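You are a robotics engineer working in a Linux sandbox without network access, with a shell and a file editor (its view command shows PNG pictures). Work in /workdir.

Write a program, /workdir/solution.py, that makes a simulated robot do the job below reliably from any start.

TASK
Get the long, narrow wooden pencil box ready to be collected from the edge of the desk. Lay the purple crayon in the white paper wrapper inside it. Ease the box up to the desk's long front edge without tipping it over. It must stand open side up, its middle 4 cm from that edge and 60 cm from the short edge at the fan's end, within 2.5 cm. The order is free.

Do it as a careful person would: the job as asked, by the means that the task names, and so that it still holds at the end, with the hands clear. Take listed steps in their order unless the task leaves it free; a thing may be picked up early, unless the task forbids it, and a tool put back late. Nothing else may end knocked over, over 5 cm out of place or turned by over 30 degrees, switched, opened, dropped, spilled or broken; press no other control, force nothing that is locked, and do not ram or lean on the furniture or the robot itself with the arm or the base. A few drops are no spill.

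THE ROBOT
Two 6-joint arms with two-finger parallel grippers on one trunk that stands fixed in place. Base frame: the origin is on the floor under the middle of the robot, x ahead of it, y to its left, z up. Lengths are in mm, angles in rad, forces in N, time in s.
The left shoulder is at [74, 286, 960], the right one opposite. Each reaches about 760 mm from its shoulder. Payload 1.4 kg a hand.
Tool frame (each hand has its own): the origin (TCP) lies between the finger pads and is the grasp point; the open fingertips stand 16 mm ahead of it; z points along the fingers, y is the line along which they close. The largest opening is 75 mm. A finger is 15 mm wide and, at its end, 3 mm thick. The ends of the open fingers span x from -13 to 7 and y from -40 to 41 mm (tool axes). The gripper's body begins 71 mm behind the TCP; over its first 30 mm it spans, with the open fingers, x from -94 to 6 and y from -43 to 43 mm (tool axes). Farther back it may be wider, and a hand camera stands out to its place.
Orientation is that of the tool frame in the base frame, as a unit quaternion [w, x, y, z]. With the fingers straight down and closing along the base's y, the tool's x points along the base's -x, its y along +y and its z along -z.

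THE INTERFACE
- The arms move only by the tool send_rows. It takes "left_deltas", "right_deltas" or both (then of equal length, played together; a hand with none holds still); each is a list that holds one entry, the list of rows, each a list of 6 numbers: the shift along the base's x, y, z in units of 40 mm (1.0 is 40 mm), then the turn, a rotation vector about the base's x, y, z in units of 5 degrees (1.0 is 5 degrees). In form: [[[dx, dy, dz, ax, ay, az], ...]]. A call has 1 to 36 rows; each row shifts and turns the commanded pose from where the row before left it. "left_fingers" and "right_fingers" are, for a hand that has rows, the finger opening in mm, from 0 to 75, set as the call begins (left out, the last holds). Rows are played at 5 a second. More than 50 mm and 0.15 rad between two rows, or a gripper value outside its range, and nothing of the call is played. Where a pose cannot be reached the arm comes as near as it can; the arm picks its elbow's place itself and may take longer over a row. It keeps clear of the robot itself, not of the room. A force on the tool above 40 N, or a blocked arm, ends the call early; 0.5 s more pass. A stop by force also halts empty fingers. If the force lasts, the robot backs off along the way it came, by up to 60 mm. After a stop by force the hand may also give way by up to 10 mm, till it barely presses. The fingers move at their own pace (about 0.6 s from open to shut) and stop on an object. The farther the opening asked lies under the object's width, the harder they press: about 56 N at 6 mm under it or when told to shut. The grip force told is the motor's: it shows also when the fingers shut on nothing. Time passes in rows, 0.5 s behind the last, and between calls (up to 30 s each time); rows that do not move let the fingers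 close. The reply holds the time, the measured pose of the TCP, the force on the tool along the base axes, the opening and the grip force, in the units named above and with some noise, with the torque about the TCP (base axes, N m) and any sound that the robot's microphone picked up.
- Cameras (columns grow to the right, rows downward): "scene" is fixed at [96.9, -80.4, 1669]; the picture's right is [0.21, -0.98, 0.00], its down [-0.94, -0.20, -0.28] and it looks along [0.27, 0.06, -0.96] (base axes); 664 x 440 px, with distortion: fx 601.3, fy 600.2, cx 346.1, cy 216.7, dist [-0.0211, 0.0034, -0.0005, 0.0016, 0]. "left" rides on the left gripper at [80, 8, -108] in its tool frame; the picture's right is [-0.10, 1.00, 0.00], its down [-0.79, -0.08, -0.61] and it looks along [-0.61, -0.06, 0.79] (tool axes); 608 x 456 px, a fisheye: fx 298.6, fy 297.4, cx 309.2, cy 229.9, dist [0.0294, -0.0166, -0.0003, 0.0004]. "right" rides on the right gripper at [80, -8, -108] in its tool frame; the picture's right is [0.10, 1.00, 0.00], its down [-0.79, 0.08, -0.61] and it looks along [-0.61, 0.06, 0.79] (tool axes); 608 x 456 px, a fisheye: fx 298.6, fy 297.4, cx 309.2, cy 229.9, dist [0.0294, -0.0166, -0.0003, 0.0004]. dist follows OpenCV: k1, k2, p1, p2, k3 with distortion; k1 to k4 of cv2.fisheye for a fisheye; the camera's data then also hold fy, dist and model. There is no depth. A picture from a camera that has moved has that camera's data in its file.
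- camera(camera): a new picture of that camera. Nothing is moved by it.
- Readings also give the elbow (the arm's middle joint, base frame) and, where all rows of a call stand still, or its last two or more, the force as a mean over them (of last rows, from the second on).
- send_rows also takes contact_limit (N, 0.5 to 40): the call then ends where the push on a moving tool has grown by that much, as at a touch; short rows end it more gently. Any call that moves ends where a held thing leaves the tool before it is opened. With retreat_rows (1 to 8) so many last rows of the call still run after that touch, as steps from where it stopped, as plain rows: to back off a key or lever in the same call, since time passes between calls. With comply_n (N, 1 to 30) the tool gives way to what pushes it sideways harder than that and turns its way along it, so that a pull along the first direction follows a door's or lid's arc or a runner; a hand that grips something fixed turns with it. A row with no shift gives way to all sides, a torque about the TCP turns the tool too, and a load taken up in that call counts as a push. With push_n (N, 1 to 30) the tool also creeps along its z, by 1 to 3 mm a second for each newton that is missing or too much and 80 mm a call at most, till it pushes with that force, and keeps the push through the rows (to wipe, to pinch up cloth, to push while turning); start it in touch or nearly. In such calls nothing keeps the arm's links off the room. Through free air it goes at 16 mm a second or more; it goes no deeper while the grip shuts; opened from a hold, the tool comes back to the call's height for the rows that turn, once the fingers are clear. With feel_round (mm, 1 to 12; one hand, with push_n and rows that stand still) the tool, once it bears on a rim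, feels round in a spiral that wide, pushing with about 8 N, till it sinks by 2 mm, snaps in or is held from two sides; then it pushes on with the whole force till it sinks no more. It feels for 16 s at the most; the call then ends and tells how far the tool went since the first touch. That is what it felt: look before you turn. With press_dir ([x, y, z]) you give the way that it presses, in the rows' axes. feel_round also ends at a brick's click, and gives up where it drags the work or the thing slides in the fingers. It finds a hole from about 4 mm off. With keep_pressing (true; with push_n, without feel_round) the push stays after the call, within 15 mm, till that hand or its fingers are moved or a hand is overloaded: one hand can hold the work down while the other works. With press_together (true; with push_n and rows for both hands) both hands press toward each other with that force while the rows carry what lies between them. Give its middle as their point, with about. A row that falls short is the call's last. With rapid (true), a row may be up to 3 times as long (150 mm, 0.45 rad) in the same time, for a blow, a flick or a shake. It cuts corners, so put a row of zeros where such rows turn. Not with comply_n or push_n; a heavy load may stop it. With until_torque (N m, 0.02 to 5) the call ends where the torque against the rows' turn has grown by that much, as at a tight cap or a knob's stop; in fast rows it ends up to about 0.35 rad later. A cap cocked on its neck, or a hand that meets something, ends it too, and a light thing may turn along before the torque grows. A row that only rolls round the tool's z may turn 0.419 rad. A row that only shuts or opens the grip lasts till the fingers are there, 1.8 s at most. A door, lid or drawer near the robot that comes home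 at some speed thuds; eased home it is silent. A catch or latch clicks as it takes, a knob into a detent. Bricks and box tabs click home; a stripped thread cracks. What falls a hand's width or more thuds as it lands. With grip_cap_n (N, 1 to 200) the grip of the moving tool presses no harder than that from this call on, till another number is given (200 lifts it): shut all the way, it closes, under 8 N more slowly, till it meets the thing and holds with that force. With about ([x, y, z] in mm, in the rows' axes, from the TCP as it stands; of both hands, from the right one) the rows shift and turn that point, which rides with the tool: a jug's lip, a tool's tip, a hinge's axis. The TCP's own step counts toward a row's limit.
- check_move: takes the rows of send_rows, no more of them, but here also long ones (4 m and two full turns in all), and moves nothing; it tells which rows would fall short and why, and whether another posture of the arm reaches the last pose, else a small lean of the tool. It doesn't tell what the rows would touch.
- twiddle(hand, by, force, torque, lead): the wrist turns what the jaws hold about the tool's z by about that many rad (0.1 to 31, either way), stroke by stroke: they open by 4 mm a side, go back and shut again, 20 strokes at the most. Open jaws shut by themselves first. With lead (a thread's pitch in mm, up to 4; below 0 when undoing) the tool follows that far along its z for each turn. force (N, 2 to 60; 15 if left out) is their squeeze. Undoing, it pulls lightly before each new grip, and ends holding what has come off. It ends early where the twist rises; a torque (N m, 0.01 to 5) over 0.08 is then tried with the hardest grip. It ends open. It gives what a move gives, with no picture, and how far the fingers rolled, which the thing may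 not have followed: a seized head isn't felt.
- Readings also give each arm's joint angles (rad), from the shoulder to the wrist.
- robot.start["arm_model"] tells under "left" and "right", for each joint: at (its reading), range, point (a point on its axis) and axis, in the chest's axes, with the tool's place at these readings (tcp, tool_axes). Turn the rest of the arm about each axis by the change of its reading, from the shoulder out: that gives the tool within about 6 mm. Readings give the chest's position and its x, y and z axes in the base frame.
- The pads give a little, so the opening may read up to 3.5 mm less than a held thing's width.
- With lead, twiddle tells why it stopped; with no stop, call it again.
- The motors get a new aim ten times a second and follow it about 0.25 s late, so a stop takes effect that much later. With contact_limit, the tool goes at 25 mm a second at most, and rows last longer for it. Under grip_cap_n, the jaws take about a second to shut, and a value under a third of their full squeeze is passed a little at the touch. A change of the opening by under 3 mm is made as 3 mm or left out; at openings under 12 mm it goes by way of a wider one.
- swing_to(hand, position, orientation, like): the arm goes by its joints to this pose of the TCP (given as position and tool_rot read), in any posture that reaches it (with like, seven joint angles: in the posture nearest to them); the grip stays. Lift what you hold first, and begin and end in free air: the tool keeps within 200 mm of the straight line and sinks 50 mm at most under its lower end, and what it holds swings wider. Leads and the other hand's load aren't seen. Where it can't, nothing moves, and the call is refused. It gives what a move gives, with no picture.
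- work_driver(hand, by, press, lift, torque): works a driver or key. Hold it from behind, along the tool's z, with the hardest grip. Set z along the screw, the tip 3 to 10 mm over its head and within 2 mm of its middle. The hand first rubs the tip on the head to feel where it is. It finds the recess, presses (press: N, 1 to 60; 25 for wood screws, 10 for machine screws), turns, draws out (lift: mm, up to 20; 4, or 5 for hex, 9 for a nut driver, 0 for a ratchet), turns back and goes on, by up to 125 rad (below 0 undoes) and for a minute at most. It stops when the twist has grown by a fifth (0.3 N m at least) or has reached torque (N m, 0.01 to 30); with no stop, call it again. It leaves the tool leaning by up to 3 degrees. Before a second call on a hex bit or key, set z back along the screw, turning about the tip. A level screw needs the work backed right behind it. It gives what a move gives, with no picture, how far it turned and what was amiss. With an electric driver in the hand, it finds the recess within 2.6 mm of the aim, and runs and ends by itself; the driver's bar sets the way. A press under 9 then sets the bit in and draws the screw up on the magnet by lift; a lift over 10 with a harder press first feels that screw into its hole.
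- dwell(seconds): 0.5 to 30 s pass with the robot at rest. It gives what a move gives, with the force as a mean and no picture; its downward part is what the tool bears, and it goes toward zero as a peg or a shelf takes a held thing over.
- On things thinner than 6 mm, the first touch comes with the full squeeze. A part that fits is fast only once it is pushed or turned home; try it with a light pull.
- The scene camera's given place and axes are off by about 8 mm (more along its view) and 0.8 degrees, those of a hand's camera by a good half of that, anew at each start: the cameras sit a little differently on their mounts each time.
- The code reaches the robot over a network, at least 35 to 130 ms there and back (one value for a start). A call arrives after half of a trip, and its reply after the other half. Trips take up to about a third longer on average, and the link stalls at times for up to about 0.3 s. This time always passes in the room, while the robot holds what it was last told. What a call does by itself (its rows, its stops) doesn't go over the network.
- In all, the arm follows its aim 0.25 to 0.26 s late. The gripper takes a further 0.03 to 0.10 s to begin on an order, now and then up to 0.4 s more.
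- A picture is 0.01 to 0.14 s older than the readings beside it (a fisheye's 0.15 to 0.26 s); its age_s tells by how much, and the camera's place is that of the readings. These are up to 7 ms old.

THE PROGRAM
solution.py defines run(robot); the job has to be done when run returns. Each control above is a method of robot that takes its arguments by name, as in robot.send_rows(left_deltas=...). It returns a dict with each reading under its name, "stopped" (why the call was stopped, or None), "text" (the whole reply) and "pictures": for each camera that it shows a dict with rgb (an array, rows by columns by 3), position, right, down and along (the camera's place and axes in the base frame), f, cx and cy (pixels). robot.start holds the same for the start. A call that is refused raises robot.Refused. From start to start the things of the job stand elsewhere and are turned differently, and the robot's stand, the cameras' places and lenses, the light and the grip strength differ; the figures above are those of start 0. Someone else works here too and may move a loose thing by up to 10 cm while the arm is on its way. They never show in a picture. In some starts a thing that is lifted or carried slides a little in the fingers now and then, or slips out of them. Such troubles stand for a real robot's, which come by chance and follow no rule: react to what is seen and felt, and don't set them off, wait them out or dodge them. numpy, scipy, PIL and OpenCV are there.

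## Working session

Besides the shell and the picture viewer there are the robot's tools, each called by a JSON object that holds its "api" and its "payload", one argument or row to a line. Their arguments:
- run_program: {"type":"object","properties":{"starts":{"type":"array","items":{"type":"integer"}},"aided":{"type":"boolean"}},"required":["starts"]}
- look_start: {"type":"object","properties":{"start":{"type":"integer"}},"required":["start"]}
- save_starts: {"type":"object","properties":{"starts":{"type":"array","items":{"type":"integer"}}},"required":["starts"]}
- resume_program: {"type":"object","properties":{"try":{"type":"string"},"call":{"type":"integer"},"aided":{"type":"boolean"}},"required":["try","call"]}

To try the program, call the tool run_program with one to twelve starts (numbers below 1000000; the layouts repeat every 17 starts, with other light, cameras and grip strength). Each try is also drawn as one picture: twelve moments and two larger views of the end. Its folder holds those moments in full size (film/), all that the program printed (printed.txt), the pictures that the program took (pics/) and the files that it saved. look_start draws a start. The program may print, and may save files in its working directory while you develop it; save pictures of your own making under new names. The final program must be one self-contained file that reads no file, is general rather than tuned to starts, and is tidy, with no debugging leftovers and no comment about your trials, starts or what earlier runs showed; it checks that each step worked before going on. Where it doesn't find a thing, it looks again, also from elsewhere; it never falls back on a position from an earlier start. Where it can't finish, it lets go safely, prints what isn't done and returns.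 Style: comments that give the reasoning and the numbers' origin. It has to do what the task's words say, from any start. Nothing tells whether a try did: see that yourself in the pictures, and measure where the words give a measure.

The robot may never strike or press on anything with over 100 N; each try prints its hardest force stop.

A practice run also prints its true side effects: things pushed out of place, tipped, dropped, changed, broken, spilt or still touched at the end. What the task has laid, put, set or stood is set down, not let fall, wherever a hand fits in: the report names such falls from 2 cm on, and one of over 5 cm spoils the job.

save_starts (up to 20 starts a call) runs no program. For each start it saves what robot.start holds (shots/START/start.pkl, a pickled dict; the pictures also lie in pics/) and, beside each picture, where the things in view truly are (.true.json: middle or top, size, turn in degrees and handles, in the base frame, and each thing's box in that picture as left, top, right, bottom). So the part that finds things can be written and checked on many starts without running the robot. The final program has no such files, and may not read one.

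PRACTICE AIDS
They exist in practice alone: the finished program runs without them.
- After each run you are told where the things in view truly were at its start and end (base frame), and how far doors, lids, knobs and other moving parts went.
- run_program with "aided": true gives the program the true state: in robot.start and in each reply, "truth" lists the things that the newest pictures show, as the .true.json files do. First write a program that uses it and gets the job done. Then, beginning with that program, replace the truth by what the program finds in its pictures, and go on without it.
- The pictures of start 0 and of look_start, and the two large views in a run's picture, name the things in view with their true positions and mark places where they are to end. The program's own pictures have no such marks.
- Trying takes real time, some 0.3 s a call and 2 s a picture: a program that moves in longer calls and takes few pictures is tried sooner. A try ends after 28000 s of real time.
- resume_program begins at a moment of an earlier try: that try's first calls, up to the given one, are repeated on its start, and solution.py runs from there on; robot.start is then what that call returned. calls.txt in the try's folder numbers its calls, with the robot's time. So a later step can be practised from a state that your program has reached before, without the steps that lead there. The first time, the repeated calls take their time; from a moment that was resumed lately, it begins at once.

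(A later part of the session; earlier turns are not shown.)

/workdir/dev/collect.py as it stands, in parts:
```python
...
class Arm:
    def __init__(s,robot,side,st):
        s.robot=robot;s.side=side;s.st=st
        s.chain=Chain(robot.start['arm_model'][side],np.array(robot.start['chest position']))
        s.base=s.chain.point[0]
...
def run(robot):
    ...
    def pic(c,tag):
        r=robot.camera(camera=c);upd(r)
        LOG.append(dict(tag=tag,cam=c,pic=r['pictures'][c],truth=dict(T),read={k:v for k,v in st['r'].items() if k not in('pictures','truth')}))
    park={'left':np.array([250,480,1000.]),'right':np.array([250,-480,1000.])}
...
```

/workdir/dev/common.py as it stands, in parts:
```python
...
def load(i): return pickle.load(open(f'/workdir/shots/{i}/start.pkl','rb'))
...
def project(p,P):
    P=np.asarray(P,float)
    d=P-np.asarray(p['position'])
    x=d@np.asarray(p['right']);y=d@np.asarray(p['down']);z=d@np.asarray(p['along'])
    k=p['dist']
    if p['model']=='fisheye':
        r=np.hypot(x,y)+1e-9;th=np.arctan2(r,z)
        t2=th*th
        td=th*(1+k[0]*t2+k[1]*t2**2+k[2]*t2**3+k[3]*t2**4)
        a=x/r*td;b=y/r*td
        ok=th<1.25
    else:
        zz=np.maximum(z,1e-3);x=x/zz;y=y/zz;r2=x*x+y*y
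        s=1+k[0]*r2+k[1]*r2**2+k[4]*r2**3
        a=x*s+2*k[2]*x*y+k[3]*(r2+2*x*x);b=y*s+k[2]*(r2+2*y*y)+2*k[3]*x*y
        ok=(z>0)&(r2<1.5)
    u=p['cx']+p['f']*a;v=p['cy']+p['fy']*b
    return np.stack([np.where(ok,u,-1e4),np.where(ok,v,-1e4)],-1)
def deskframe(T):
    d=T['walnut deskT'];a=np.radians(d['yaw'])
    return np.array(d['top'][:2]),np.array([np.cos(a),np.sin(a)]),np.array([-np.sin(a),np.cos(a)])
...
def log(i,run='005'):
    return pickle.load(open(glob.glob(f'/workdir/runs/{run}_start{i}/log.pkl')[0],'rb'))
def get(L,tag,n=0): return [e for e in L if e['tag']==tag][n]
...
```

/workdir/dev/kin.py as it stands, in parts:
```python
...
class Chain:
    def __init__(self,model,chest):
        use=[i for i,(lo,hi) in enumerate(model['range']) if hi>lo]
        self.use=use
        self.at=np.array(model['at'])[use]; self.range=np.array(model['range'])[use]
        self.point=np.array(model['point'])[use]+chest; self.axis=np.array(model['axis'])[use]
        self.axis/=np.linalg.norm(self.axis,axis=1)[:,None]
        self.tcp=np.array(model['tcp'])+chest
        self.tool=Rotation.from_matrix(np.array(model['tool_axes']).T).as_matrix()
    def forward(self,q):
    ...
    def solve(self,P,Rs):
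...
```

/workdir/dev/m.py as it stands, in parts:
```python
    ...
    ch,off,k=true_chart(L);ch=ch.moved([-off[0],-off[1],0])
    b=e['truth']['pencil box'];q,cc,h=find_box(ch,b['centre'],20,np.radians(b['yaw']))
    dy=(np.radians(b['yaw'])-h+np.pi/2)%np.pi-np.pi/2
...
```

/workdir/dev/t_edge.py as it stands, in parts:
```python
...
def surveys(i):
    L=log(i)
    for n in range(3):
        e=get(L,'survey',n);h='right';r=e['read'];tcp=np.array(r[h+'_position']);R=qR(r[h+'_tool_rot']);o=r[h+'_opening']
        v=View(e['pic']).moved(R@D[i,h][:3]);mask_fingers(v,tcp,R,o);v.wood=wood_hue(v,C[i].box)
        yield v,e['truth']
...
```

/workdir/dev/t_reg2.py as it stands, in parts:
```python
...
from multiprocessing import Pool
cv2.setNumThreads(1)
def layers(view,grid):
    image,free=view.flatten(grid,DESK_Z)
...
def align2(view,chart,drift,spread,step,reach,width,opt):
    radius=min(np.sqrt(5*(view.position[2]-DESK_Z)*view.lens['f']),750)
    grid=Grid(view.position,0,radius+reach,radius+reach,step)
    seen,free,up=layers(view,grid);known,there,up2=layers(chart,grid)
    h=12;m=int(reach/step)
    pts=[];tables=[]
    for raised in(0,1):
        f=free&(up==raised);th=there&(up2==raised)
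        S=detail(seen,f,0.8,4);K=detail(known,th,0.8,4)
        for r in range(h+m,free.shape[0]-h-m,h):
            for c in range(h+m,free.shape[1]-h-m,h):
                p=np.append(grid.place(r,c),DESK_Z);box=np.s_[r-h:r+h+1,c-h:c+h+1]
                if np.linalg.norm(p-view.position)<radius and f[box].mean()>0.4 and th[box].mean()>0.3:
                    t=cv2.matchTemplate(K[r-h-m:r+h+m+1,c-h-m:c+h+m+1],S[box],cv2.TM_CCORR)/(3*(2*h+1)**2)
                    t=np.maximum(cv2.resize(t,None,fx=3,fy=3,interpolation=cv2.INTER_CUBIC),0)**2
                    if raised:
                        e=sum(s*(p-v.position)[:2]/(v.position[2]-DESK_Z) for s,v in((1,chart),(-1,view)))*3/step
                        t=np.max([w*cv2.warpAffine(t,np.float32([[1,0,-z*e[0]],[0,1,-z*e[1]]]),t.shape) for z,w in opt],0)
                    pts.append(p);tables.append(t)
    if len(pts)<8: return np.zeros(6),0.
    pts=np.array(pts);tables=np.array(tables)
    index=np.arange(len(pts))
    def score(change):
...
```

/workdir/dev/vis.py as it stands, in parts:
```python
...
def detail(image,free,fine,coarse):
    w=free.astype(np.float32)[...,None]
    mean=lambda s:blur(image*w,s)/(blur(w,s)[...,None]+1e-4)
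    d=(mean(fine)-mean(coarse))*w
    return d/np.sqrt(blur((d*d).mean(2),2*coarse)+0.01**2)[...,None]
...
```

```bash
cd /workdir/dev; python3 - <<'E'
s=open('t_reg2.py').read()
s=s.replace("""t=cv2.matchTemplate(K[r-h-m:r+h+m+1,c-h-m:c+h+m+1],S[box],cv2.TM_CCORR)/(3*(2*h+1)**2)
""","""win=np.s_[r-h-m:r+h+m+1,c-h-m:c+h+m+1];cc=lambda a,b:cv2.matchTemplate(a[win],b[box],cv2.TM_CCORR)
                    t=cc(K,S)/np.sqrt(np.maximum(cc(K2,F)*cc(TH,S2),(0.15*3*625)**2))*np.sqrt(min(f[box].mean(),th[box].mean()))
""").replace("K=detail(known,th,0.8,4)","K=detail(known,th,0.8,4);K2=(K*K).sum(2);S2=(S*S).sum(2);F=f.astype(np.float32);TH=th.astype(np.float32)")
s=s.replace("cv2.setNumThreads(1)","cv2.setNumThreads(1)\nimport os;PW=float(os.environ.get('PW',0.05))")
open('t_reg2.py','w').write(s)
E
export OMP_NUM_THREADS=1 OPENBLAS_NUM_THREADS=1; time python3 t_reg2.py h4 mix; PW=0.5 python3 t_reg2.py h4
```

```text
h4 0  |   2.0  2 q120.9  -2  -8  10 -0.5  0.3 -2.7 |   4.0  0 q211.7 -11   4   2 -0.4 -1.5 -3.6 |   2.0  0 q116.3 -11  -1  -0 -0.1 -0.7 -3.6
h4 1  |  -8.0  4 q151.7  -0  -6   6  0.3 -0.0 -0.4 |  -2.0  0 q196.1  -3  -2   3  0.2 -0.4 -0.4 |   4.0 -1 q162.7   1   1 -15  1.1 -1.3 -0.5
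h4 2  |   0.0  1 q152.8   8  -3   9 -1.1  4.8  3.5 |   8.0  0 q272.9   7  -8   0 -3.7  3.4  4.1 |   0.0  1 q156.9   3  -7  14 -2.2  5.5  3.7
h4 3  |   2.0  2 q174.1   6  -4   7 -0.9  1.1 -1.0 |   2.0  1 q262.8  -2   3   1 -1.1 -0.7 -1.5 |   2.0  2 q154.2   5  -0   6 -0.8  1.1 -1.0
h4 4  |   6.0  0 q80.7   3   3   2 -0.2  0.3  1.5 |   8.0 -1 q148.3  -1   6 -11 -0.3 -1.2  1.3 |  16.0  1 q85.0  15  -2 -13  0.8  0.1  2.4
h4 5  |  24.0 -3 q59.6  -6  11 -40  1.3 -5.6 -1.7 |   4.0  0 q123.3  -7   4  -7  1.4 -3.6 -1.2 |  12.0 -1 q64.2  -2   8 -25  0.2 -4.8 -1.4
h4 6  |  20.0 -2 q53.8   9  13 -34  1.6 -0.5 -3.3 |  18.0 -3 q108.9   2  11 -32  0.8 -1.5 -3.6 | -10.0  0 q45.5  25  -5 -12  1.0  0.9 -2.8
h4 7  |   2.0  1 q115.1  16 -19  -1  0.6 -2.1  0.8 |  -6.0  1 q168.5  -3   0   1  0.7 -3.0 -0.5 |   4.0  2 q90.5  12 -18  -2  0.2 -2.5  0.7
h4 8  |  10.0 -1 q75.1   7   6 -17 -0.5 -0.1  3.1 |  14.0 -2 q116.0   4   3 -17 -0.6 -0.6  3.3 |  -4.0  0 q60.3  15  -5  -5 -1.0  1.0  3.4
h4 9  | -49.8 -5 q30.3 -47   8   0 -1.9  1.4 -3.7 |   4.0  0 q152.3  -3   4   4  0.4  6.3 -4.9 | -48.0  2 q34.8 -26  32 -15 -1.4  1.6 -3.7
h4 10  |   4.0  2 q99.1   8  14 -30  2.2  0.6 -1.8 |  -6.0  0 q163.8   7   5  -8 -0.3  1.6 -1.5 |   4.0 -2 q108.2   6  19 -25  2.1  0.6 -1.8
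h4 11  |  -4.0  1 q114.5   1   1   3  0.5  1.5 -1.1 |   2.0  0 q186.5   3  -3  -1  0.6  1.2 -0.8 |   4.0  1 q109.7  13  -5  -5  1.7  1.7 -0.0
[ 0.7  4.2 -1.2] [17.5  6.9 15.5]
mix 0  |   2.0  1 q140.8  -5  -4   6 -0.6 -0.2 -3.1 |   2.0  1 q230.8  -9   3   5 -0.5 -1.1 -3.4 |   2.0  1 q131.0  -6  -1   2 -0.3 -0.5 -3.2
mix 1  |  -6.0  3 q156.2  -4  -2   0  0.4 -0.6 -0.8 |  -2.0  0 q200.9  -2  -2   3  0.2 -0.4 -0.4 |   4.0 -1 q172.3  -0   1 -15  1.1 -1.4 -0.5
mix 2  |   0.0  1 q163.8   7  -1   9 -1.2  4.7  3.5 |  10.0  0 q281.6   6  -7  -1 -3.6  3.1  4.1 |   6.0  1 q167.1   5  -8   3 -2.2  4.7  3.8
mix 3  |   2.0  2 q192.3   6  -3   7 -0.9  1.1 -1.1 |   2.0  1 q273.3  -1   4   2 -1.3 -0.6 -1.5 |   0.0  2 q172.9   2   1   6 -0.8  0.9 -1.2
mix 4  |  14.0  1 q80.0  26 -10  -9  1.0  1.2  2.9 |   8.0 -1 q158.5  -4   6 -11 -0.2 -1.4  1.1 |  12.0  1 q91.4  15  -2  -9  0.5  0.2  2.3
mix 5  |  21.9 -4 q68.1 -11  14 -39  1.1 -5.9 -2.0 |   4.0  0 q129.0  -8   5  -6  1.3 -3.6 -1.3 |  -4.0 -2 q69.3 -17  17 -15 -1.0 -5.2 -2.7
mix 6  |  18.0 -2 q57.6   4  16 -34  1.5 -0.8 -3.5 |  20.0 -3 q110.9   2   9 -35  1.2 -1.7 -3.4 |   4.0 -1 q47.6  -7  24 -19  0.6 -0.8 -4.1
mix 7  |  -2.0  1 q132.2   8 -11   2 -0.2 -2.5 -0.0 |  -4.0  1 q177.3  -3   0  -1  0.8 -3.1 -0.5 |   0.0  2 q99.3   6 -11  -0 -0.3 -2.9  0.1
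mix 8  |   8.0 -1 q83.0   8   4 -16 -0.6  0.1  3.1 |  14.0 -3 q125.2   2   2 -19 -0.4 -0.8  3.4 |  -4.0  0 q66.1  15  -5  -5 -1.0  1.0  3.4
mix 9  |  12.0  1 q130.2   6   4  -8  3.8  6.7 -4.4 |   4.0  1 q170.4  -3   3   6  0.3  6.5 -4.9 |   8.0  1 q130.7   6  10  -5  4.9  6.4 -4.1
mix 10  |   4.0  1 q104.2   6  15 -31  2.2  0.5 -1.9 |  -4.0  0 q167.7   7   4 -10 -0.1  1.5 -1.5 |  -2.0 -1 q115.6   5  17 -19  1.8  0.8 -1.9
mix 11  |  -4.0  1 q124.4  -1   2   3  0.5  1.3 -1.2 |  -2.0  0 q196.2  -1   0  -1  0.4  0.9 -1.1 |   4.0  1 q120.4  10  -3  -6  1.8  1.5 -0.2
[5.8 4.3 2.5] [8.6 7.1 4.6]
h4 0  |   2.0  1 q121.3  -4  -4   3 -0.4 -0.3 -3.1 |   4.0  1 q211.2 -10   3   3 -0.4 -1.4 -3.5 |   2.0  0 q117.3  -9  -1  -1 -0.0 -0.7 -3.5
h4 1  |  -6.0  3 q151.6   0  -6   1  0.6 -0.3 -0.4 |  -2.0  0 q196.1  -3  -2   2  0.2 -0.4 -0.4 |   6.0 -1 q166.1   5  -2 -16  1.3 -1.1 -0.1
h4 2  |   6.0  1 q154.6   9 -12   2 -0.5  4.3  4.1 |   8.0  0 q272.0   7  -8   0 -3.7  3.4  4.0 |   4.0  1 q158.4   4  -7   5 -2.3  4.9  3.6
h4 3  |   2.0  1 q169.2   2   0   3 -0.9  0.6 -1.4 |   2.0  1 q262.0  -1   3   1 -1.1 -0.7 -1.5 |   2.0  2 q154.7   4   0   5 -0.7  1.0 -1.1
h4 4  |   0.0  0 q80.8   2   2   5 -0.6  0.2  1.3 |  10.0 -1 q148.6  -1   6 -11 -0.3 -1.1  1.3 |  10.0  1 q85.9  15  -3  -9  0.5  0.1  2.2
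h4 5  |   8.0 -1 q57.7  -1  -2 -10  0.2 -3.7 -1.0 |   4.0  1 q124.0  -3   1  -4  1.4 -3.2 -0.9 | -12.0  1 q63.9   9 -11  -6 -0.5 -3.6 -1.1
h4 6  | -14.0 -1 q55.3   2   8 -13 -0.0 -0.4 -4.4 |   2.0  0 q105.4   3   8 -13 -0.2 -0.3 -3.4 | -18.0  0 q50.5   9   5  -4  0.1  0.5 -3.7
h4 7  |   2.0  1 q119.4  14 -17  -5  0.6 -2.5  0.5 |  -4.0  1 q168.4  -3  -1   0  0.8 -2.9 -0.4 |   0.0  1 q96.4   7 -13  -1 -0.1 -2.8  0.2
h4 8  |   4.0 -1 q73.4  10   3 -14 -0.7  0.2  3.1 |  14.0 -2 q115.0   4   3 -17 -0.6 -0.6  3.4 |  -4.0  0 q61.1  12  -3  -6 -1.0  0.8  3.2
h4 9  |   8.0  0 q111.8   3   6  -6  3.5  6.6 -4.5 |   6.0  0 q153.2  -2   3   2  0.5  6.3 -4.8 | -36.0  2 q33.7 -21  14 -20  0.4  1.8 -2.6
h4 10  |  -8.0  4 q108.9   9   8  -7  1.1  2.1 -1.6 |  -6.0  0 q162.8   7   5  -9 -0.2  1.6 -1.5 |  -6.0 -1 q108.4   4  18 -18  1.6  0.8 -2.1
h4 11  |  -6.0  1 q114.8  -0   2   4  0.4  1.4 -1.2 |   0.0  0 q186.9   0  -1  -1  0.4  1.0 -1.0 |   2.0  1 q108.8   9  -2  -2  1.4  1.6 -0.4
[-0.2  3.2 -4.2] [ 6.6  5.6 12.1]
real	1m43.010s
user	3m14.136s
sys	0m6.053s
```

```bash
cd /workdir/dev; cat > main.py <<'E'
"""Lay the purple crayon in the pencil box and ease the box to the desk's front edge.

The arms' readings are off by millimetres and degrees, so all places are measured in one frame,
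that of the fixed scene camera.  Its picture of the desk is the "chart".  Each picture from a
hand is matched to the wood grain in the chart, which tells where that hand truly is.

Lengths are in mm, angles in rad, forces in N.
"""
import copy
from collections import namedtuple

import cv2
import numpy as np
from scipy.ndimage import map_coordinates
from scipy.spatial.transform import Rotation

# The task's measures: the box's middle from the front edge and from the short edge.
FROM_FRONT, FROM_END = 40.0, 600.0
# The task allows 25 mm.  The edges are measured to about 10 mm, so the box gets 8 of the rest.
CLOSE_ENOUGH = 8.0

# Sizes of the furniture and of the two things.
DESK_Z = 760.0
BOX_LENGTH, BOX_WIDTH, BOX_HEIGHT, BOX_WALL = 200.0, 60.0, 30.0, 4.0
CRAYON_LENGTH, CRAYON_WIDTH = 92.0, 8.0

# The hand, from the robot's description (tool axes).
TIP = np.array([0.0, 0.0, 16.0])
CAMERA = np.array([80.0, 0.0, -108.0])
WIDE = 75.0
# A finger's outline as its own camera sees it; y counts outward from the pad.
FINGER = np.array([[-45, 0.9, -30.4], [-5.4, 0.1, 16], [6.3, 0.2, 16], [6.6, 2.7, 16],
                   [6.4, 7.6, -11], [6.4, 24.3, -51], [9, 23.1, -62.7]])

# Heights of the fingertips above the desk.
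HOVER = 95.0  # the whole crayon shows past the fingers, and tall things pass below them
SKIM = 43.0   # over the box's rim, yet a crayon that slips out falls less than 5 cm
CRAYON_OPENING = 30.0
# Light grips are plenty for a few grams of wax and a thin-walled box.
CRAYON_GRIP, BOX_GRIP = 20.0, 15.0
TOUCH = 5.0   # just above what the joints' friction adds to the upward force reading

# Weights on log (red, green, blue): yellower than the reddish desk means a thing lies there.
YELLOW = np.float32([-0.6, 1, -0.4])

Thing = namedtuple("Thing", "centre heading length width")


class Setback(Exception):
    """A step did not work; the job goes on from a new look at the desk."""


# ---------------------------------------------------------------- geometry

def rot(vector):
    return Rotation.from_rotvec(vector).as_matrix()


def unit(angle):
    return np.array([np.cos(angle), np.sin(angle)])


def frame(angle):
    """Rows: the direction of this angle and the one to its left."""
    return np.array([unit(angle), unit(angle + np.pi / 2)])


def wrap(angle, period=2 * np.pi):
    return (angle + period / 2) % period - period / 2


def above(place, height):
    return np.array([place[0], place[1], DESK_Z + height])


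def attitude(heading, pitch=0.0, roll=0.0):
    """Tool axes with the fingers down and the camera facing along heading.

    Pitch swings the fingertips forward, roll swings them to the left.
    """
    angles = np.stack(np.broadcast_arrays(heading, roll, -np.asarray(pitch)), -1)
    return Rotation.from_euler("ZXY", angles).as_matrix() @ np.diag([-1.0, 1, -1])


def angles_of(axes):
    heading, roll, dip = Rotation.from_matrix(axes @ np.diag([-1.0, 1, -1])).as_euler("ZXY")
    return np.array([heading, -dip, roll])


def angle_between(axes, other):
    return Rotation.from_matrix(axes @ other.T).magnitude()


def outline(thing):
    """Points along both long sides of a thing."""
    steps = [[a * thing.length, b * thing.width] for a in np.linspace(-0.5, 0.5, 7)
             for b in (-0.5, 0.5)]
    return thing.centre + np.array(steps) @ frame(thing.heading)


def gaps(points, thing):
    """How far each point lies outside the thing's footprint; below 0 within it."""
    local = np.abs((points - thing.centre) @ frame(thing.heading).T)
    return (local - [thing.length / 2, thing.width / 2]).max(-1)


def lies_in(crayon, box):
    # The wall's thickness serves as the allowance for error.
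    return gaps(outline(crayon), box).max() < 1


# ---------------------------------------------------------------- pictures

def blur(image, sigma):
    return cv2.GaussianBlur(image, (0, 0), sigma)


class Grid:
    """A level raster whose columns run along a heading and whose rows run to its left."""

    def __init__(self, centre, heading, half_length, half_width, step):
        self.centre, self.heading, self.step = np.array(centre[:2], float), heading, step
        self.along = step * np.arange(-round(half_length / step), round(half_length / step) + 1)
        self.across = step * np.arange(-round(half_width / step), round(half_width / step) + 1)

    def place(self, row, column):
        local = np.stack([self.along[column], self.across[row]], -1)
        return self.centre + local @ frame(self.heading)

    def points(self, z):
        places = self.place(*np.indices((len(self.across), len(self.along))))
        return np.dstack([places, np.full(places.shape[:2], z)])


class View:
    """A picture with its camera's pose."""

    def __init__(self, picture):
        self.lens = picture
        self.rgb = picture["rgb"].astype(np.float32)
        self.free = np.ones(self.rgb.shape[:2], np.float32)
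        self.position = np.array(picture["position"], float)
        axes = np.array([picture[name] for name in ("right", "down", "along")]).T
        self.axes = Rotation.from_matrix(axes).as_matrix()

    @property
    def height(self):
        return self.position[2] - DESK_Z

    def moved(self, shift, turn=np.eye(3)):
        other = copy.copy(self)
        other.position, other.axes = self.position + shift, turn @ self.axes
        return other

    def project(self, points):
        """Pixels of these points by OpenCV's lens models; far outside where the lens ends."""
        x, y, z = np.moveaxis((points - self.position) @ self.axes, -1, 0)
        k = self.lens["dist"]
        if self.lens["model"] == "fisheye":
            r = np.hypot(x, y) + 1e-9
            t = np.arctan2(r, z)
            s = t * np.polyval([k[3], k[2], k[1], k[0], 1], t * t) / r
            a, b, seen = x * s, y * s, t < np.radians(59.5)  # the image circle's rim
        else:
            x, y = x / np.maximum(z, 1), y / np.maximum(z, 1)
            r2 = x * x + y * y
            s = np.polyval([k[4], k[1], k[0], 1], r2)
            a = x * s + 2 * k[2] * x * y + k[3] * (r2 + 2 * x * x)
            b = y * s + 2 * k[3] * x * y + k[2] * (r2 + 2 * y * y)
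            seen = r2 < 1.5
        pixels = np.stack([self.lens["cx"] + self.lens["f"] * a,
                           self.lens["cy"] + self.lens["fy"] * b], -1)
        return np.where(seen[..., None], pixels, -1000.0)

    def flatten(self, grid, z):
        """The plane at z seen from straight above, and where it is in view.

        The colours are logarithms, so their differences ignore brightness and colour cast.
        """
        pixels = self.project(grid.points(z)).astype(np.float32)
        cell = grid.step * self.lens["f"] / (self.position[2] - z)
        rgb = cv2.remap(blur(self.rgb, 0.3 * max(cell, 1)), pixels, None, cv2.INTER_LINEAR)
        return np.log(rgb + 10), cv2.remap(self.free, pixels, None, cv2.INTER_LINEAR) > 0.99

    def layers(self, grid, near):
        """The flattened desk with two masks: its bare wood, and what lies on it."""
        sample, free = self.flatten(Grid(near, 0, 200, 200, 5), DESK_Z)
        hues = (sample @ YELLOW)[free & (sample[..., 0] > sample[..., 2] + 0.15)]
        wood = np.percentile(hues, 25) if hues.size else np.inf
        image, free = self.flatten(grid, DESK_Z)
        # The grain's own hue varies by less than 0.1; the 8 mm border takes in shadows.
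        covered = free & (blur(image @ YELLOW, 4 / grid.step) > wood + 0.11)
        border = np.ones((2 * int(8 / grid.step) + 1,) * 2, np.uint8)
        covered = cv2.dilate(covered.astype(np.uint8), border) > 0
        return image, (free & ~covered, free & covered)


def detail(image, mask, fine=0.8, coarse=4):
    """The texture between two scales (in cells) at even contrast; 0 outside the mask."""
    weight = mask.astype(np.float32)[..., None]

    def mean(sigma):
        return blur(image * weight, sigma) / (blur(weight, sigma)[..., None] + 1e-4)

    texture = (mean(fine) - mean(coarse)) * weight
    return texture / np.sqrt(blur((texture ** 2).mean(2), 2 * coarse) + 1e-4)[..., None]


# ---------------------------------------------------------------- where a hand truly is

def finger_outline(opening, side):
    return FINGER * [1, side, 1] + [0, side * opening / 2, 0]


def mount_error(view, tcp, axes, opening):
    """How the camera sits off its stated place (tool axes), and how clearly that shows.

    The fingers' outline is shifted until it parts the grey fingers from the bright, red wood.
    """
    logs = blur(np.log(view.rgb + 20), 1.0)
    cues = (logs[..., 0] / 0.5, (logs[..., 0] - logs[..., 2]) / 0.25)
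    points, normals = [], []
    for side in (1, -1):
        corners = tcp + finger_outline(opening, side)[:6] @ axes.T
        corners[0] = (corners[0] + corners[1]) / 2
        edges = np.diff(corners, axis=0)
        on_edges = corners[:-1] + np.linspace(0.1, 0.9, 6)[:, None, None] * edges
        tangent = view.project(on_edges + 0.01 * edges) - view.project(on_edges)
        tangent /= np.linalg.norm(tangent, axis=-1, keepdims=True)
        points.append(on_edges.reshape(-1, 3))
        normals.append((side * tangent[..., ::-1] * [1, -1]).reshape(-1, 2))
    points, normals = np.vstack(points), np.vstack(normals)

    error = np.zeros(3)
    # The mounts are off by up to about 10 mm; a coarse raster first, then a fine one.
    for reach, step, gap in ((14, 1.4, 2.5), (2.7, 0.3, 1.2)):
        span = np.arange(-reach, reach + step / 2, step)
        trials = error + np.stack(np.meshgrid(span, span, span), -1).reshape(-1, 3)
        pixels = view.project(points - trials[:, None] @ axes.T)
        outer, inner = ((pixels + s * gap * normals).T[::-1] for s in (1, -1))
        contrast = np.mean([np.tanh(map_coordinates(cue, outer, order=1)
                                    - map_coordinates(cue, inner, order=1)) for cue in cues], (0, 1))
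        error = trials[contrast.argmax()]
    return error, contrast.max()


def mask_hand(view, tcp, axes, opening):
    """Strike the fingers and the gripper's body out of a hand's picture."""
    hidden = np.zeros(view.free.shape, np.uint8)
    for side in (1, -1):
        root = [[-40, side * (opening / 2 + 24), -66], [-60, side * opening / 2, -60]]
        corners = tcp + np.vstack([finger_outline(opening, side), root]) @ axes.T
        cv2.fillPoly(hidden, [view.project(corners).round().astype(np.int32)], 1)
    # The body fills the middle half of the picture below the fingers' roots.
    width = hidden.shape[1]
    hidden[int(view.project(tcp + axes @ [9, 0, -62])[1]):, width // 4:-width // 4] = 1
    view.free = 1 - cv2.dilate(hidden, np.ones((9, 9), np.uint8)).astype(np.float32)


def match_patches(view, chart, near, step, reach):
    """Patches of the desk in a hand's view, each with a table of its fit to the chart nearby."""
    half, margin = 12, int(reach / step)
    # Beyond this range one pixel covers more than 5 mm of the desk.
    radius = min(np.sqrt(5 * view.height * view.lens["f"]), 750)
    grid = Grid(view.position, 0, radius + reach, radius + reach, step)
    (seen, seen_masks), (known, known_masks) = view.layers(grid, near), chart.layers(grid, near)
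    centres = range(half + margin, len(grid.along) - half - margin, half)
    points, tables = [], []
    # Cloth and paper lie about 4 mm above the wood, which shifts them between the two views.
    for height, seen_mask, known_mask in zip((0, 4), seen_masks, known_masks):
        ours, theirs = detail(seen, seen_mask), detail(known, known_mask)
        pairs = ((theirs, ours), ((theirs ** 2).sum(2), seen_mask.astype(np.float32)),
                 (known_mask.astype(np.float32), (ours ** 2).sum(2)))
        for row, column in ((r, c) for r in centres for c in centres):
            patch, window = (np.s_[row - n:row + n + 1, column - n:column + n + 1]
                             for n in (half, half + margin))
            point = above(grid.place(row, column), 0)
            share = min(seen_mask[patch].mean(), known_mask[patch].mean())
            if share < 0.35 or np.linalg.norm(point - view.position) > radius:
                continue
            # Correlation over the cells that both have, lest it favour more overlap.
            both, first, second = (cv2.matchTemplate(a[window], b[patch], cv2.TM_CCORR)
                                   for a, b in pairs)
            fit = both / np.sqrt(np.maximum(first * second, (0.15 * ours[patch].size) ** 2))
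            fit = cv2.resize(fit, None, fx=3, fy=3, interpolation=cv2.INTER_CUBIC)
            parallax = height * ((point - chart.position) / chart.height
                                 - (point - view.position) / view.height)
            points.append([point, point + parallax])
            tables.append(share * np.maximum(fit, 0) ** 2)
    return np.array(points), np.array(tables)


def register(view, chart, near, doubt):
    """Correct a hand camera's pose so that its view of the desk agrees with the chart.

    doubt scales the expected error, at 1 some 14 mm and 3 degrees on each axis.  Also gives the
    patches' mean fit.  Grain repeats itself, so a whole cloud of poses is bred towards the best.
    """
    spread = doubt * np.repeat([14, 0.055], 3)
    drift, rng = np.zeros(6), np.random.default_rng(0)
    for step, reach, width, crowd in ((5, 120 * doubt, 1.3, 1500), (3, 36, 0.4, 400),
                                      (2, 20, 0.2, 400)):
        points, tables = match_patches(view, chart, near, step, reach)
        if len(points) < 6:
            continue
        middle = (tables.shape[1] - 1) / 2

        def fits(changes):
            rays = (points[:, 0] - view.position) @ rot(changes[:, 3:]).transpose(0, 2, 1)
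            eyes = view.position + changes[:, None, :3]
            landed = eyes + rays * (DESK_Z - eyes[..., 2:]) / np.minimum(rays[..., 2:], -1)
            cells = (landed - points[:, 1]) * 3 / step + middle
            which = np.broadcast_to(np.arange(len(points)), cells.shape[:2])
            return map_coordinates(tables, [which, cells[..., 1], cells[..., 0]], order=1).sum(1)

        cloud = rng.normal(size=(10 * crowd, 6)) * spread * width
        for generation in range(30):
            cost = 0.5 * (((cloud + drift) / spread) ** 2).sum(1) - fits(cloud)
            best = cloud[np.argsort(cost)[:crowd // 8]]
            a, b, c = best[rng.integers(len(best), size=(3, crowd))]
            noise = rng.normal(size=(crowd, 6)) * spread * width * 0.2 * 0.8 ** generation
            cloud = np.vstack([best, a + 0.6 * (b - c) + noise])
        agreement = fits(best[:1])[0] / len(points)
        view = view.moved(best[0, :3], rot(best[0, 3:]))
        drift += best[0]
    return view, agreement if len(points) >= 6 else 0.0


# ---------------------------------------------------------------- finding the things

class Strips:
    """Mean colours of a rectangle at a given offset from every cell; nan where it is hidden."""

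    def __init__(self, image, free, step):
        weight = free.astype(np.float32)
        self.data, self.step = np.dstack([image * weight[..., None], weight]), step

    def __call__(self, along, across, length, width):
        size = [2 * int(side / self.step / 2) + 1 for side in (length, width)]
        sums = cv2.blur(self.data, size, borderType=cv2.BORDER_CONSTANT)
        offset = np.float32([[1, 0, -along / self.step], [0, 1, -across / self.step]])
        sums = cv2.warpAffine(sums, offset, sums.shape[1::-1])
        return np.where(sums[..., 3:] > 0.3, sums[..., :3] / np.maximum(sums[..., 3:], 0.3), np.nan)


def box_score(strips, scale=1.0):
    """Up to 1 where a bright, thin rim of the box's size runs round a yellowish inside."""
    end, side = scale * (BOX_LENGTH - BOX_WALL) / 2, scale * (BOX_WIDTH - BOX_WALL) / 2

    def ridge(before, rim, after):
        return np.nan_to_num(np.tanh((rim - (before + after) / 2)[..., 1] / 0.25), nan=0.1)

    beside = (-4.5, 0, 4.5)
    sides = [ridge(*(strips(x, s * side + d, 60, 3) for d in beside))
             for s in (1, -1) for x in (-64, 0, 64)]
    ends = [ridge(*(strips(s * end + d, 0, 3, 44) for d in beside)) for s in (1, -1)]
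    inside = np.fmin(strips(-48, 0, 90, 44) @ YELLOW, strips(48, 0, 90, 44) @ YELLOW)
    around = ((0, 55, 200, 14), (0, -55, 200, 14), (125, 0, 14, 50), (-125, 0, 14, 50))
    yellower = np.nan_to_num([np.tanh((inside - strips(*s) @ YELLOW) / 0.12) for s in around])
    return (np.mean(sides, 0) + np.mean(ends, 0) + yellower.mean(0)) / 3


def crayon_score(strips):
    """Up to 1 where 72 mm of white wrapper lie between a purple point and a purple butt."""
    blue, purple = np.float32([0, 0, 1]), np.float32([0, -1, 1])

    def flanks(x, length, colour):
        return np.fmax(strips(x, 8.5, length, 4) @ colour, strips(x, -8.5, length, 4) @ colour)

    white = np.nan_to_num([np.tanh((strips(x, 0, 22, 5) @ blue - flanks(x, 22, blue)) / 0.5)
                           for x in (-29, -6, 17)], nan=0.15)
    wrapper = strips(-6, 0, 64, 5) @ purple
    point, butt = np.nan_to_num(
        [np.tanh((strips(x, 0, n, 4) @ purple - np.fmax(wrapper, flanks(x, n, purple))) / 0.4)
         for x, n in ((35, 9), (-44, 3))], nan=0.1)
    return 0.3 * white.min(0) + 0.2 * white.mean(0) + 0.35 * point + 0.15 * butt


def search(view, height, score, size, centre, radius, headings, step):
    """The best (score, place, heading) within radius of centre."""
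    best = (-np.inf, centre, 0.0)
    for heading in headings:
        grid = Grid(centre, heading, radius + size[0], radius + size[1], step)
        scores = score(Strips(*view.flatten(grid, DESK_Z + height), step))
        scores[np.hypot(grid.along, grid.across[:, None]) > radius] = -1
        cell = np.unravel_index(scores.argmax(), scores.shape)
        if scores[cell] > best[0]:
            best = (scores[cell], grid.place(*cell), heading)
    return best


def find_box(view, centre, radius, heading=None):
    turns = np.radians(np.arange(-90, 90, 3.0))
    turns = turns if heading is None else heading + turns[np.abs(turns) < 0.2]
    model = (view, BOX_HEIGHT, box_score, (140, 70))
    _, centre, heading = search(*model, centre, radius, turns, 2.5)
    score, centre, heading = search(*model, centre, 5,
                                    heading + np.radians(np.arange(-2.5, 2.6, 0.5)), 0.7)
    return Thing(centre, heading, BOX_LENGTH, BOX_WIDTH) if score > 0.42 else None


def find_crayon(view, centre, radius):
    model = (view, CRAYON_WIDTH / 2, crayon_score, (55, 16))
    _, centre, heading = search(*model, centre, radius, np.radians(np.arange(0, 360, 6.0)), 2)
    score, centre, heading = search(*model, centre, 6,
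                                    heading + np.radians(np.arange(-5, 5.1, 1)), 0.5)
    return Thing(centre, heading, CRAYON_LENGTH, CRAYON_WIDTH) if score > 0.55 else None


def chart_lift(chart, box):
    """How much higher the scene camera truly is, from the box's known length as a ruler."""
    scales = np.arange(0.96, 1.041, 0.004)
    scores = [search(chart, BOX_HEIGHT, lambda strips: box_score(strips, scale), (140, 70),
                     box.centre, 2, [box.heading], 0.35)[0] for scale in scales]
    return (chart.height - BOX_HEIGHT) * (1 / scales[np.argmax(scores)] - 1)


# ---------------------------------------------------------------- finding the edges

def across_grain(chart, near):
    """The heading across the desk, away from the robot: the grain runs along the long edge."""
    image, (wood, _) = chart.layers(Grid(near, 0, 170, 170, 2), near)
    down, right = np.gradient(detail(image, wood)[..., 1])
    inner = cv2.erode(wood.astype(np.uint8), np.ones((5, 5), np.uint8)) > 0
    heading = np.angle(((right + 1j * down)[inner] ** 2).sum()) / 2
    return heading if unit(heading) @ near > 0 else wrap(heading + np.pi)


def front_edge(view, chart, near, inward):
    """The point of the front edge level with near, as a mean over 300 mm of its waves."""
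    grid = Grid(near - 120 * unit(inward), inward, 220, 150, 1)
    (seen, free), (known, there) = view.flatten(grid, DESK_Z), chart.flatten(grid, DESK_Z)
    both = free & there
    # The two views agree on the desk top and part ways on whatever lies lower.
    ours, theirs = (detail(image, both, 1.5, 8).mean(2) for image in (seen, known))
    agreement = (ours * theirs).sum(0) / np.sqrt((ours ** 2).sum(0) * (theirs ** 2).sum(0) + 1)
    rough = np.cumsum(agreement - 0.3).argmin()
    # Close to there, the top's pale sapwood meets the dark bark of its side.
    blue = np.ma.median(np.ma.masked_array(seen[..., 2], ~free), 0).filled(np.nan)
    drop = np.nan_to_num(np.convolve(blue, np.repeat([1, 0, -1], [8, 1, 8]) / 8, "same"))
    first = max(rough - 15, 9)
    column = first + drop[first:rough + 35].argmax()
    if drop[column] < 0.3:
        raise Setback("the front edge does not show")
    return grid.place(len(grid.across) // 2, column)


def short_edge(view, front, inward):
    """The point of the fan's short edge level with the goal: where the red wood ends for good.

    The fan stands at the right-hand end for one who faces the desk.
    """
    best = (0.0, None, None)
    for heading in inward - np.pi / 2 + np.radians(np.arange(-6, 6.1, 1)):
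        grid = Grid(front + [130, -650] @ frame(inward), heading, 400, 110, 2)
        image, free = view.flatten(grid, DESK_Z)
        red = np.where(free, blur(image[..., 0] - image[..., 2], 1), -1)
        beyond = np.maximum.accumulate(red[:, ::-1], 1)[:, ::-1]
        step = np.tanh((red[:, :-4] - beyond[:, 4:]) / 0.5) * free[:, 4:]
        scores = np.maximum(step, 0).mean(0)
        if scores.max() > best[0]:
            best = (scores.max(), grid.place(len(grid.across) // 2, scores.argmax() + 2), heading)
    score, point, heading = best
    if score < 0.45:
        raise Setback("the short edge does not show")
    return point - (130 - FROM_FRONT) * unit(heading + np.pi / 2)


def measure_goal(view, chart, near, inward):
    """The box's goal and the heading across the desk, from a view of the corner."""
    end = short_edge(view, front_edge(view, chart, near, inward), inward)
    for _ in range(2):
        ahead, left = frame(inward)
        rough = end + FROM_END * left
        one, other = (front_edge(view, chart, rough + 100 * ahead + s * left, inward)
                      for s in (-90, 90))
        inward = np.arctan2(*(other - one)[::-1]) - np.pi / 2
    ahead, left = frame(inward)
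    front = (one + other) / 2
    return front + FROM_FRONT * ahead + (FROM_END - (front - end) @ left) * left, inward


# ---------------------------------------------------------------- the arms

class Chain:
    """An arm's joints, to tell beforehand what it reaches."""

    def __init__(self, model, chest):
        moving = [high > low for low, high in model["range"]]
        self.at, self.range, point, axis = (np.array(model[name])[moving]
                                            for name in ("at", "range", "point", "axis"))
        self.point, self.axis = point + chest, axis / np.linalg.norm(axis, axis=1)[:, None]
        self.tool = Rotation.from_matrix(np.array(model["tool_axes"]).T).as_matrix()
        self.tip = np.array(model["tcp"]) + chest + self.tool @ TIP

    def forward(self, joints):
        turn, shift = np.tile(np.eye(3), (len(joints), 1, 1)), np.zeros((len(joints), 3))
        axes, points = [], []
        for angle, axis, point in zip((joints - self.at).T, self.axis, self.point):
            axes.append(turn @ axis)
            points.append(turn @ point + shift)
            turn = turn @ rot(angle[:, None] * axis)
            shift = points[-1] - turn @ point
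        return turn @ self.tip + shift, turn @ self.tool, np.stack(axes, 1), np.stack(points, 1)

    def room(self, tips, tools):
        """For each pose, how far the tightest joint stays from its stop; -1 out of reach."""
        joints = np.tile(self.at, (len(tips), 1))
        for _ in range(30):
            # Damped least squares, with 300 mm counting as much as 1 rad.
            tip, tool, axes, points = self.forward(joints)
            miss = np.hstack([(tips - tip) / 300,
                              Rotation.from_matrix(tools @ tool.transpose(0, 2, 1)).as_rotvec()])
            effect = np.concatenate([np.cross(axes, tip[:, None] - points) / 300, axes], 2)
            normal = effect @ effect.transpose(0, 2, 1) + 1e-3 * np.eye(6)
            step = np.linalg.solve(normal, effect @ miss[..., None])[..., 0]
            joints += step / np.maximum(1, np.abs(step).max(1, keepdims=True) / 0.4)
            joints[:, :5] = np.clip(joints[:, :5], *self.range[:5].T)
        joints[:, 5] = wrap(joints[:, 5])
        room = np.minimum(joints - self.range[:, 0], self.range[:, 1] - joints).min(1)
        return np.where(np.linalg.norm(miss, axis=1) < 0.005, room, -1)


class Arm:
    """One arm, steered by the true pose of its fingertips in the chart's frame."""

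    def __init__(self, robot, side):
        self.robot, self.side, self.reading = robot, side, robot.start
        self.chain = Chain(robot.start["arm_model"][side], np.array(robot.start["chest position"]))
        self.shoulder = self.chain.point[0, :2]
        self.mount, self.mount_clarity = np.zeros(3), 0.0
        self.holding = False
        self.forget()

    def forget(self):
        """Drop the correction from reading to truth, which holds only near where it was seen."""
        self.shift, self.turn, self.seen_at = np.zeros(3), np.eye(3), None

    @property
    def opening(self):
        return self.reading[self.side + "_opening"]

    def read_pose(self):
        w, x, y, z = self.reading[self.side + "_tool_rot"]
        axes = Rotation.from_quat([x, y, z, w]).as_matrix()
        return np.array(self.reading[self.side + "_position"]) + axes @ TIP, axes

    def pose(self):
        tip, axes = self.read_pose()
        return tip + self.shift, self.turn @ axes

    def height(self):
        return self.pose()[0][2] - DESK_Z

    def look(self, chart, near):
        """A picture from this hand in the chart's frame; it also renews the correction."""
        view = View(self.robot.camera(camera=self.side)["pictures"][self.side])
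        tip, axes = self.read_pose()
        hand = (tip - axes @ TIP, axes, self.opening)
        if self.opening > WIDE - 5:
            mount, clarity = mount_error(view, *hand)
            if clarity > self.mount_clarity:
                self.mount, self.mount_clarity = mount, clarity
        view = view.moved(axes @ self.mount)
        mask_hand(view, *hand)
        lever = tip - view.position
        guesses = [(view, 1.0), (view, 1.5)]
        if self.seen_at and (np.linalg.norm(tip - self.seen_at[0]) < 120
                             and angle_between(axes, self.seen_at[1]) < 0.3):
            guesses.insert(0, (view.moved(self.shift + lever - self.turn @ lever, self.turn), 0.4))
        for guess, doubt in guesses:
            fitted, agreement = register(guess, chart, near, doubt)
            if agreement > 0.15:
                self.turn = fitted.axes @ view.axes.T
                self.shift = fitted.position + self.turn @ lever - tip
                self.seen_at = (tip, axes)
                return fitted
        raise Setback("the hand's picture does not match the desk")

    def rows(self, poses, stride):
        """Rows that lead through these poses, at most stride mm and stride / 270 rad each."""
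        def coordinates(tip, axes):
            # Headings count from the arm's own direction, so the wrist turns the way it can.
            angles = angles_of(axes)
            outward = np.arctan2(*(tip[:2] - self.shoulder)[::-1])
            return np.r_[tip, outward + wrap(angles[0] - outward), angles[1:]]

        path = [coordinates(*self.read_pose())]
        for tip, axes in poses:
            end = coordinates(tip - self.shift, self.turn.T @ axes)
            way = end - path[-1]
            length = max(np.linalg.norm(way[:3]), 270 * np.linalg.norm(way[3:]))
            path.extend(np.linspace(path[-1], end, int(length / stride) + 2)[1:])
        path = np.array(path)
        tools = attitude(*path[:, 3:].T)
        turns = Rotation.from_matrix(tools[1:] @ tools[:-1].transpose(0, 2, 1)).as_rotvec()
        shifts = np.diff(path[:, :3] - tools @ TIP, axis=0)
        return np.hstack([shifts / 40, np.degrees(turns) / 5]).tolist()

    def can_follow(self, poses):
        """Whether the robot, which also keeps clear of its own body, would play this path."""
        reply = self.robot.check_move(**{self.side + "_deltas": [self.rows(poses, 110)]})
        return self.side + " hand would fall short" not in reply

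    def send(self, rows, fingers=None, **options):
        """Play rows; gives the reason if they were stopped."""
        if fingers is not None:
            options[self.side + "_fingers"] = fingers
        for first in range(0, len(rows), 36):
            self.reading = self.robot.send_rows(
                **{self.side + "_deltas": [rows[first:first + 36]]}, **options)
            if self.reading["stopped"]:
                break
        # Pads may read 3.5 mm under a held thing's width; well below that they hold nothing.
        if self.holding and self.opening < 3:
            self.holding = False
            raise Setback("what the hand held has slipped out")
        return self.reading["stopped"]

    def move(self, tip, axes, within=10.0, stride=30.0, fingers=None):
        """Go to a pose through free air; the soft joints may need several goes to get there."""
        for _ in range(4):
            stopped = self.send(self.rows([(tip, axes)], stride) + [[0] * 6] * 2, fingers)
            if stopped:
                raise Setback(f"the {self.side} arm was stopped: {stopped}")
            now, tool = self.pose()
            if np.linalg.norm(now - tip) < within and angle_between(tool, axes) < 0.035:
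                return
        if np.linalg.norm(now - tip) > within + 15:
            raise Setback(f"the {self.side} arm does not get where it should")

    def lower(self, place, axes, height):
        """Sink slowly to a height or until something bears the hand; gives the height reached."""
        for _ in range(3):
            before = self.height()
            stopped = self.send(self.rows([(above(place, height), axes)], 2.5), contact_limit=TOUCH)
            # Friction alone can feel like a touch, but then the hand sinks on at the next go.
            if not stopped or self.height() < height + 9 or self.height() > before - 2:
                break
        return self.height()

    def set_fingers(self, opening, **options):
        self.send([[0] * 6] * 6, opening, **options)

    def grip(self, width, force):
        self.set_fingers(0, grip_cap_n=force)
        self.holding = width - 4.5 < self.opening < width + 4
        if not self.holding:
            raise Setback("the grip missed")

    def let_go(self):
        """Set down what is held, open just enough to free it and rise straight up."""
        tip, axes = self.pose()
        if self.holding:
            self.lower(tip, axes, -5)
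            self.holding = False
        if self.height() < HOVER - 20:
            self.set_fingers(min(self.opening + 14, WIDE))
            self.move(above(tip, HOVER - 10), axes, within=25, stride=15)

    def park(self):
        """Go high and to the side, out of the scene camera's view of the desk."""
        self.let_go()
        self.forget()
        side = 1 if self.side == "left" else -1
        place = np.array([250, side * 480, DESK_Z + 225])
        if np.linalg.norm(self.pose()[0] - place) > 40:
            self.move(place, attitude(0.0), within=40, fingers=WIDE)

    def strain(self, place, tools):
        """How awkward each attitude is for working at a place; inf where it cannot be held."""
        # The corrections still to come need some 20 mm and 0.12 rad to spare.
        outward = (place - self.shoulder) / np.linalg.norm(place - self.shoulder)
        tips = (above(place + 20 * outward, 0), above(place + 20 * outward, SKIM),
                above(place, HOVER))
        room = self.chain.room(np.repeat(tips, len(tools), 0), np.tile(tools, (3, 1, 1)))
        room = room.reshape(3, -1).min(0)
        return np.where(room > 0.12, 0.35 - np.minimum(room, 0.35), np.inf)


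# Ways to hold the hand over a long thing: (half turn, pitch, roll).  A pitch of 10 degrees
# lifts the gripper's overhang above the neighbours; more pitch, or roll, extends the reach.
STANCES = np.radians([(flip, pitch, roll) for flip in (0, 180) for pitch in (10, 0, 20, 30, 40)
                      for roll in (0, -10, 10, -20, 20)])
LEANING = np.abs(STANCES[:, 1] - np.radians(10)) + 2 * np.abs(STANCES[:, 2])


def stance_tools(thing, stance=STANCES):
    flip, pitch, roll = stance.T
    return attitude(thing.heading + flip, pitch, roll)


def spot_on(thing, offset):
    return thing.centre + offset @ frame(thing.heading)


def finger_room(thing, offset, opening, other):
    """The gap between the other thing and fingers that straddle this one at an offset."""
    # Up to the rim's height a finger is about 40 mm long and, on average, 6 mm thick.
    fingers = Thing(spot_on(thing, offset), thing.heading, 40, opening + 12)
    return gaps(outline(fingers), other).min()


def follow(old, new):
    """A new sighting with its heading taken the same way round as before."""
    return new._replace(heading=old.heading + wrap(new.heading - old.heading, np.pi))


# ---------------------------------------------------------------- the job

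class Job:
    def __init__(self, robot):
        self.robot = robot
        self.arms = [Arm(robot, side) for side in ("left", "right")]
        self.chart = self.lift = self.goal = self.inward = self.box = self.crayon = None
        self.blocked = []  # places where the fingers came down on something

    # ---- looking

    def take_stock(self):
        """With both hands out of the way, find the box and the crayon anew."""
        for arm in self.arms:
            arm.park()
        picture = self.robot.camera(camera="scene")["pictures"]["scene"]
        self.chart = View(picture).moved([0, 0, self.lift or 0])
        # All that the arms can reach lies within this circle.
        reach = (np.array([370.0, 50.0]), 400)
        box = self.box and find_box(self.chart, self.box.centre, 220, self.box.heading)
        box = box or find_box(self.chart, *reach)
        if box and self.lift is None:
            self.lift = chart_lift(self.chart, box)
            self.chart = self.chart.moved([0, 0, self.lift])
            box = find_box(self.chart, box.centre, 15, box.heading)
        self.box, self.crayon = box, find_crayon(self.chart, *reach)
        if not (self.box and self.crayon):
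            self.look_around(reach)

    def look_around(self, reach):
        """Search with the hands' cameras, which see behind what hides things from above."""
        left, right = self.arms
        for arm, place, heading in ((left, (330, 130), -1.0), (left, (270, 330), -1.3),
                                    (left, (380, 250), 0.0), (right, (340, -130), 0.8),
                                    (right, (380, -200), 0.0)):
            try:
                arm.move(above(place, 170), attitude(heading), within=30)
                view = arm.look(self.chart, self.box.centre if self.box else reach[0])
                self.box = self.box or find_box(view, *reach)
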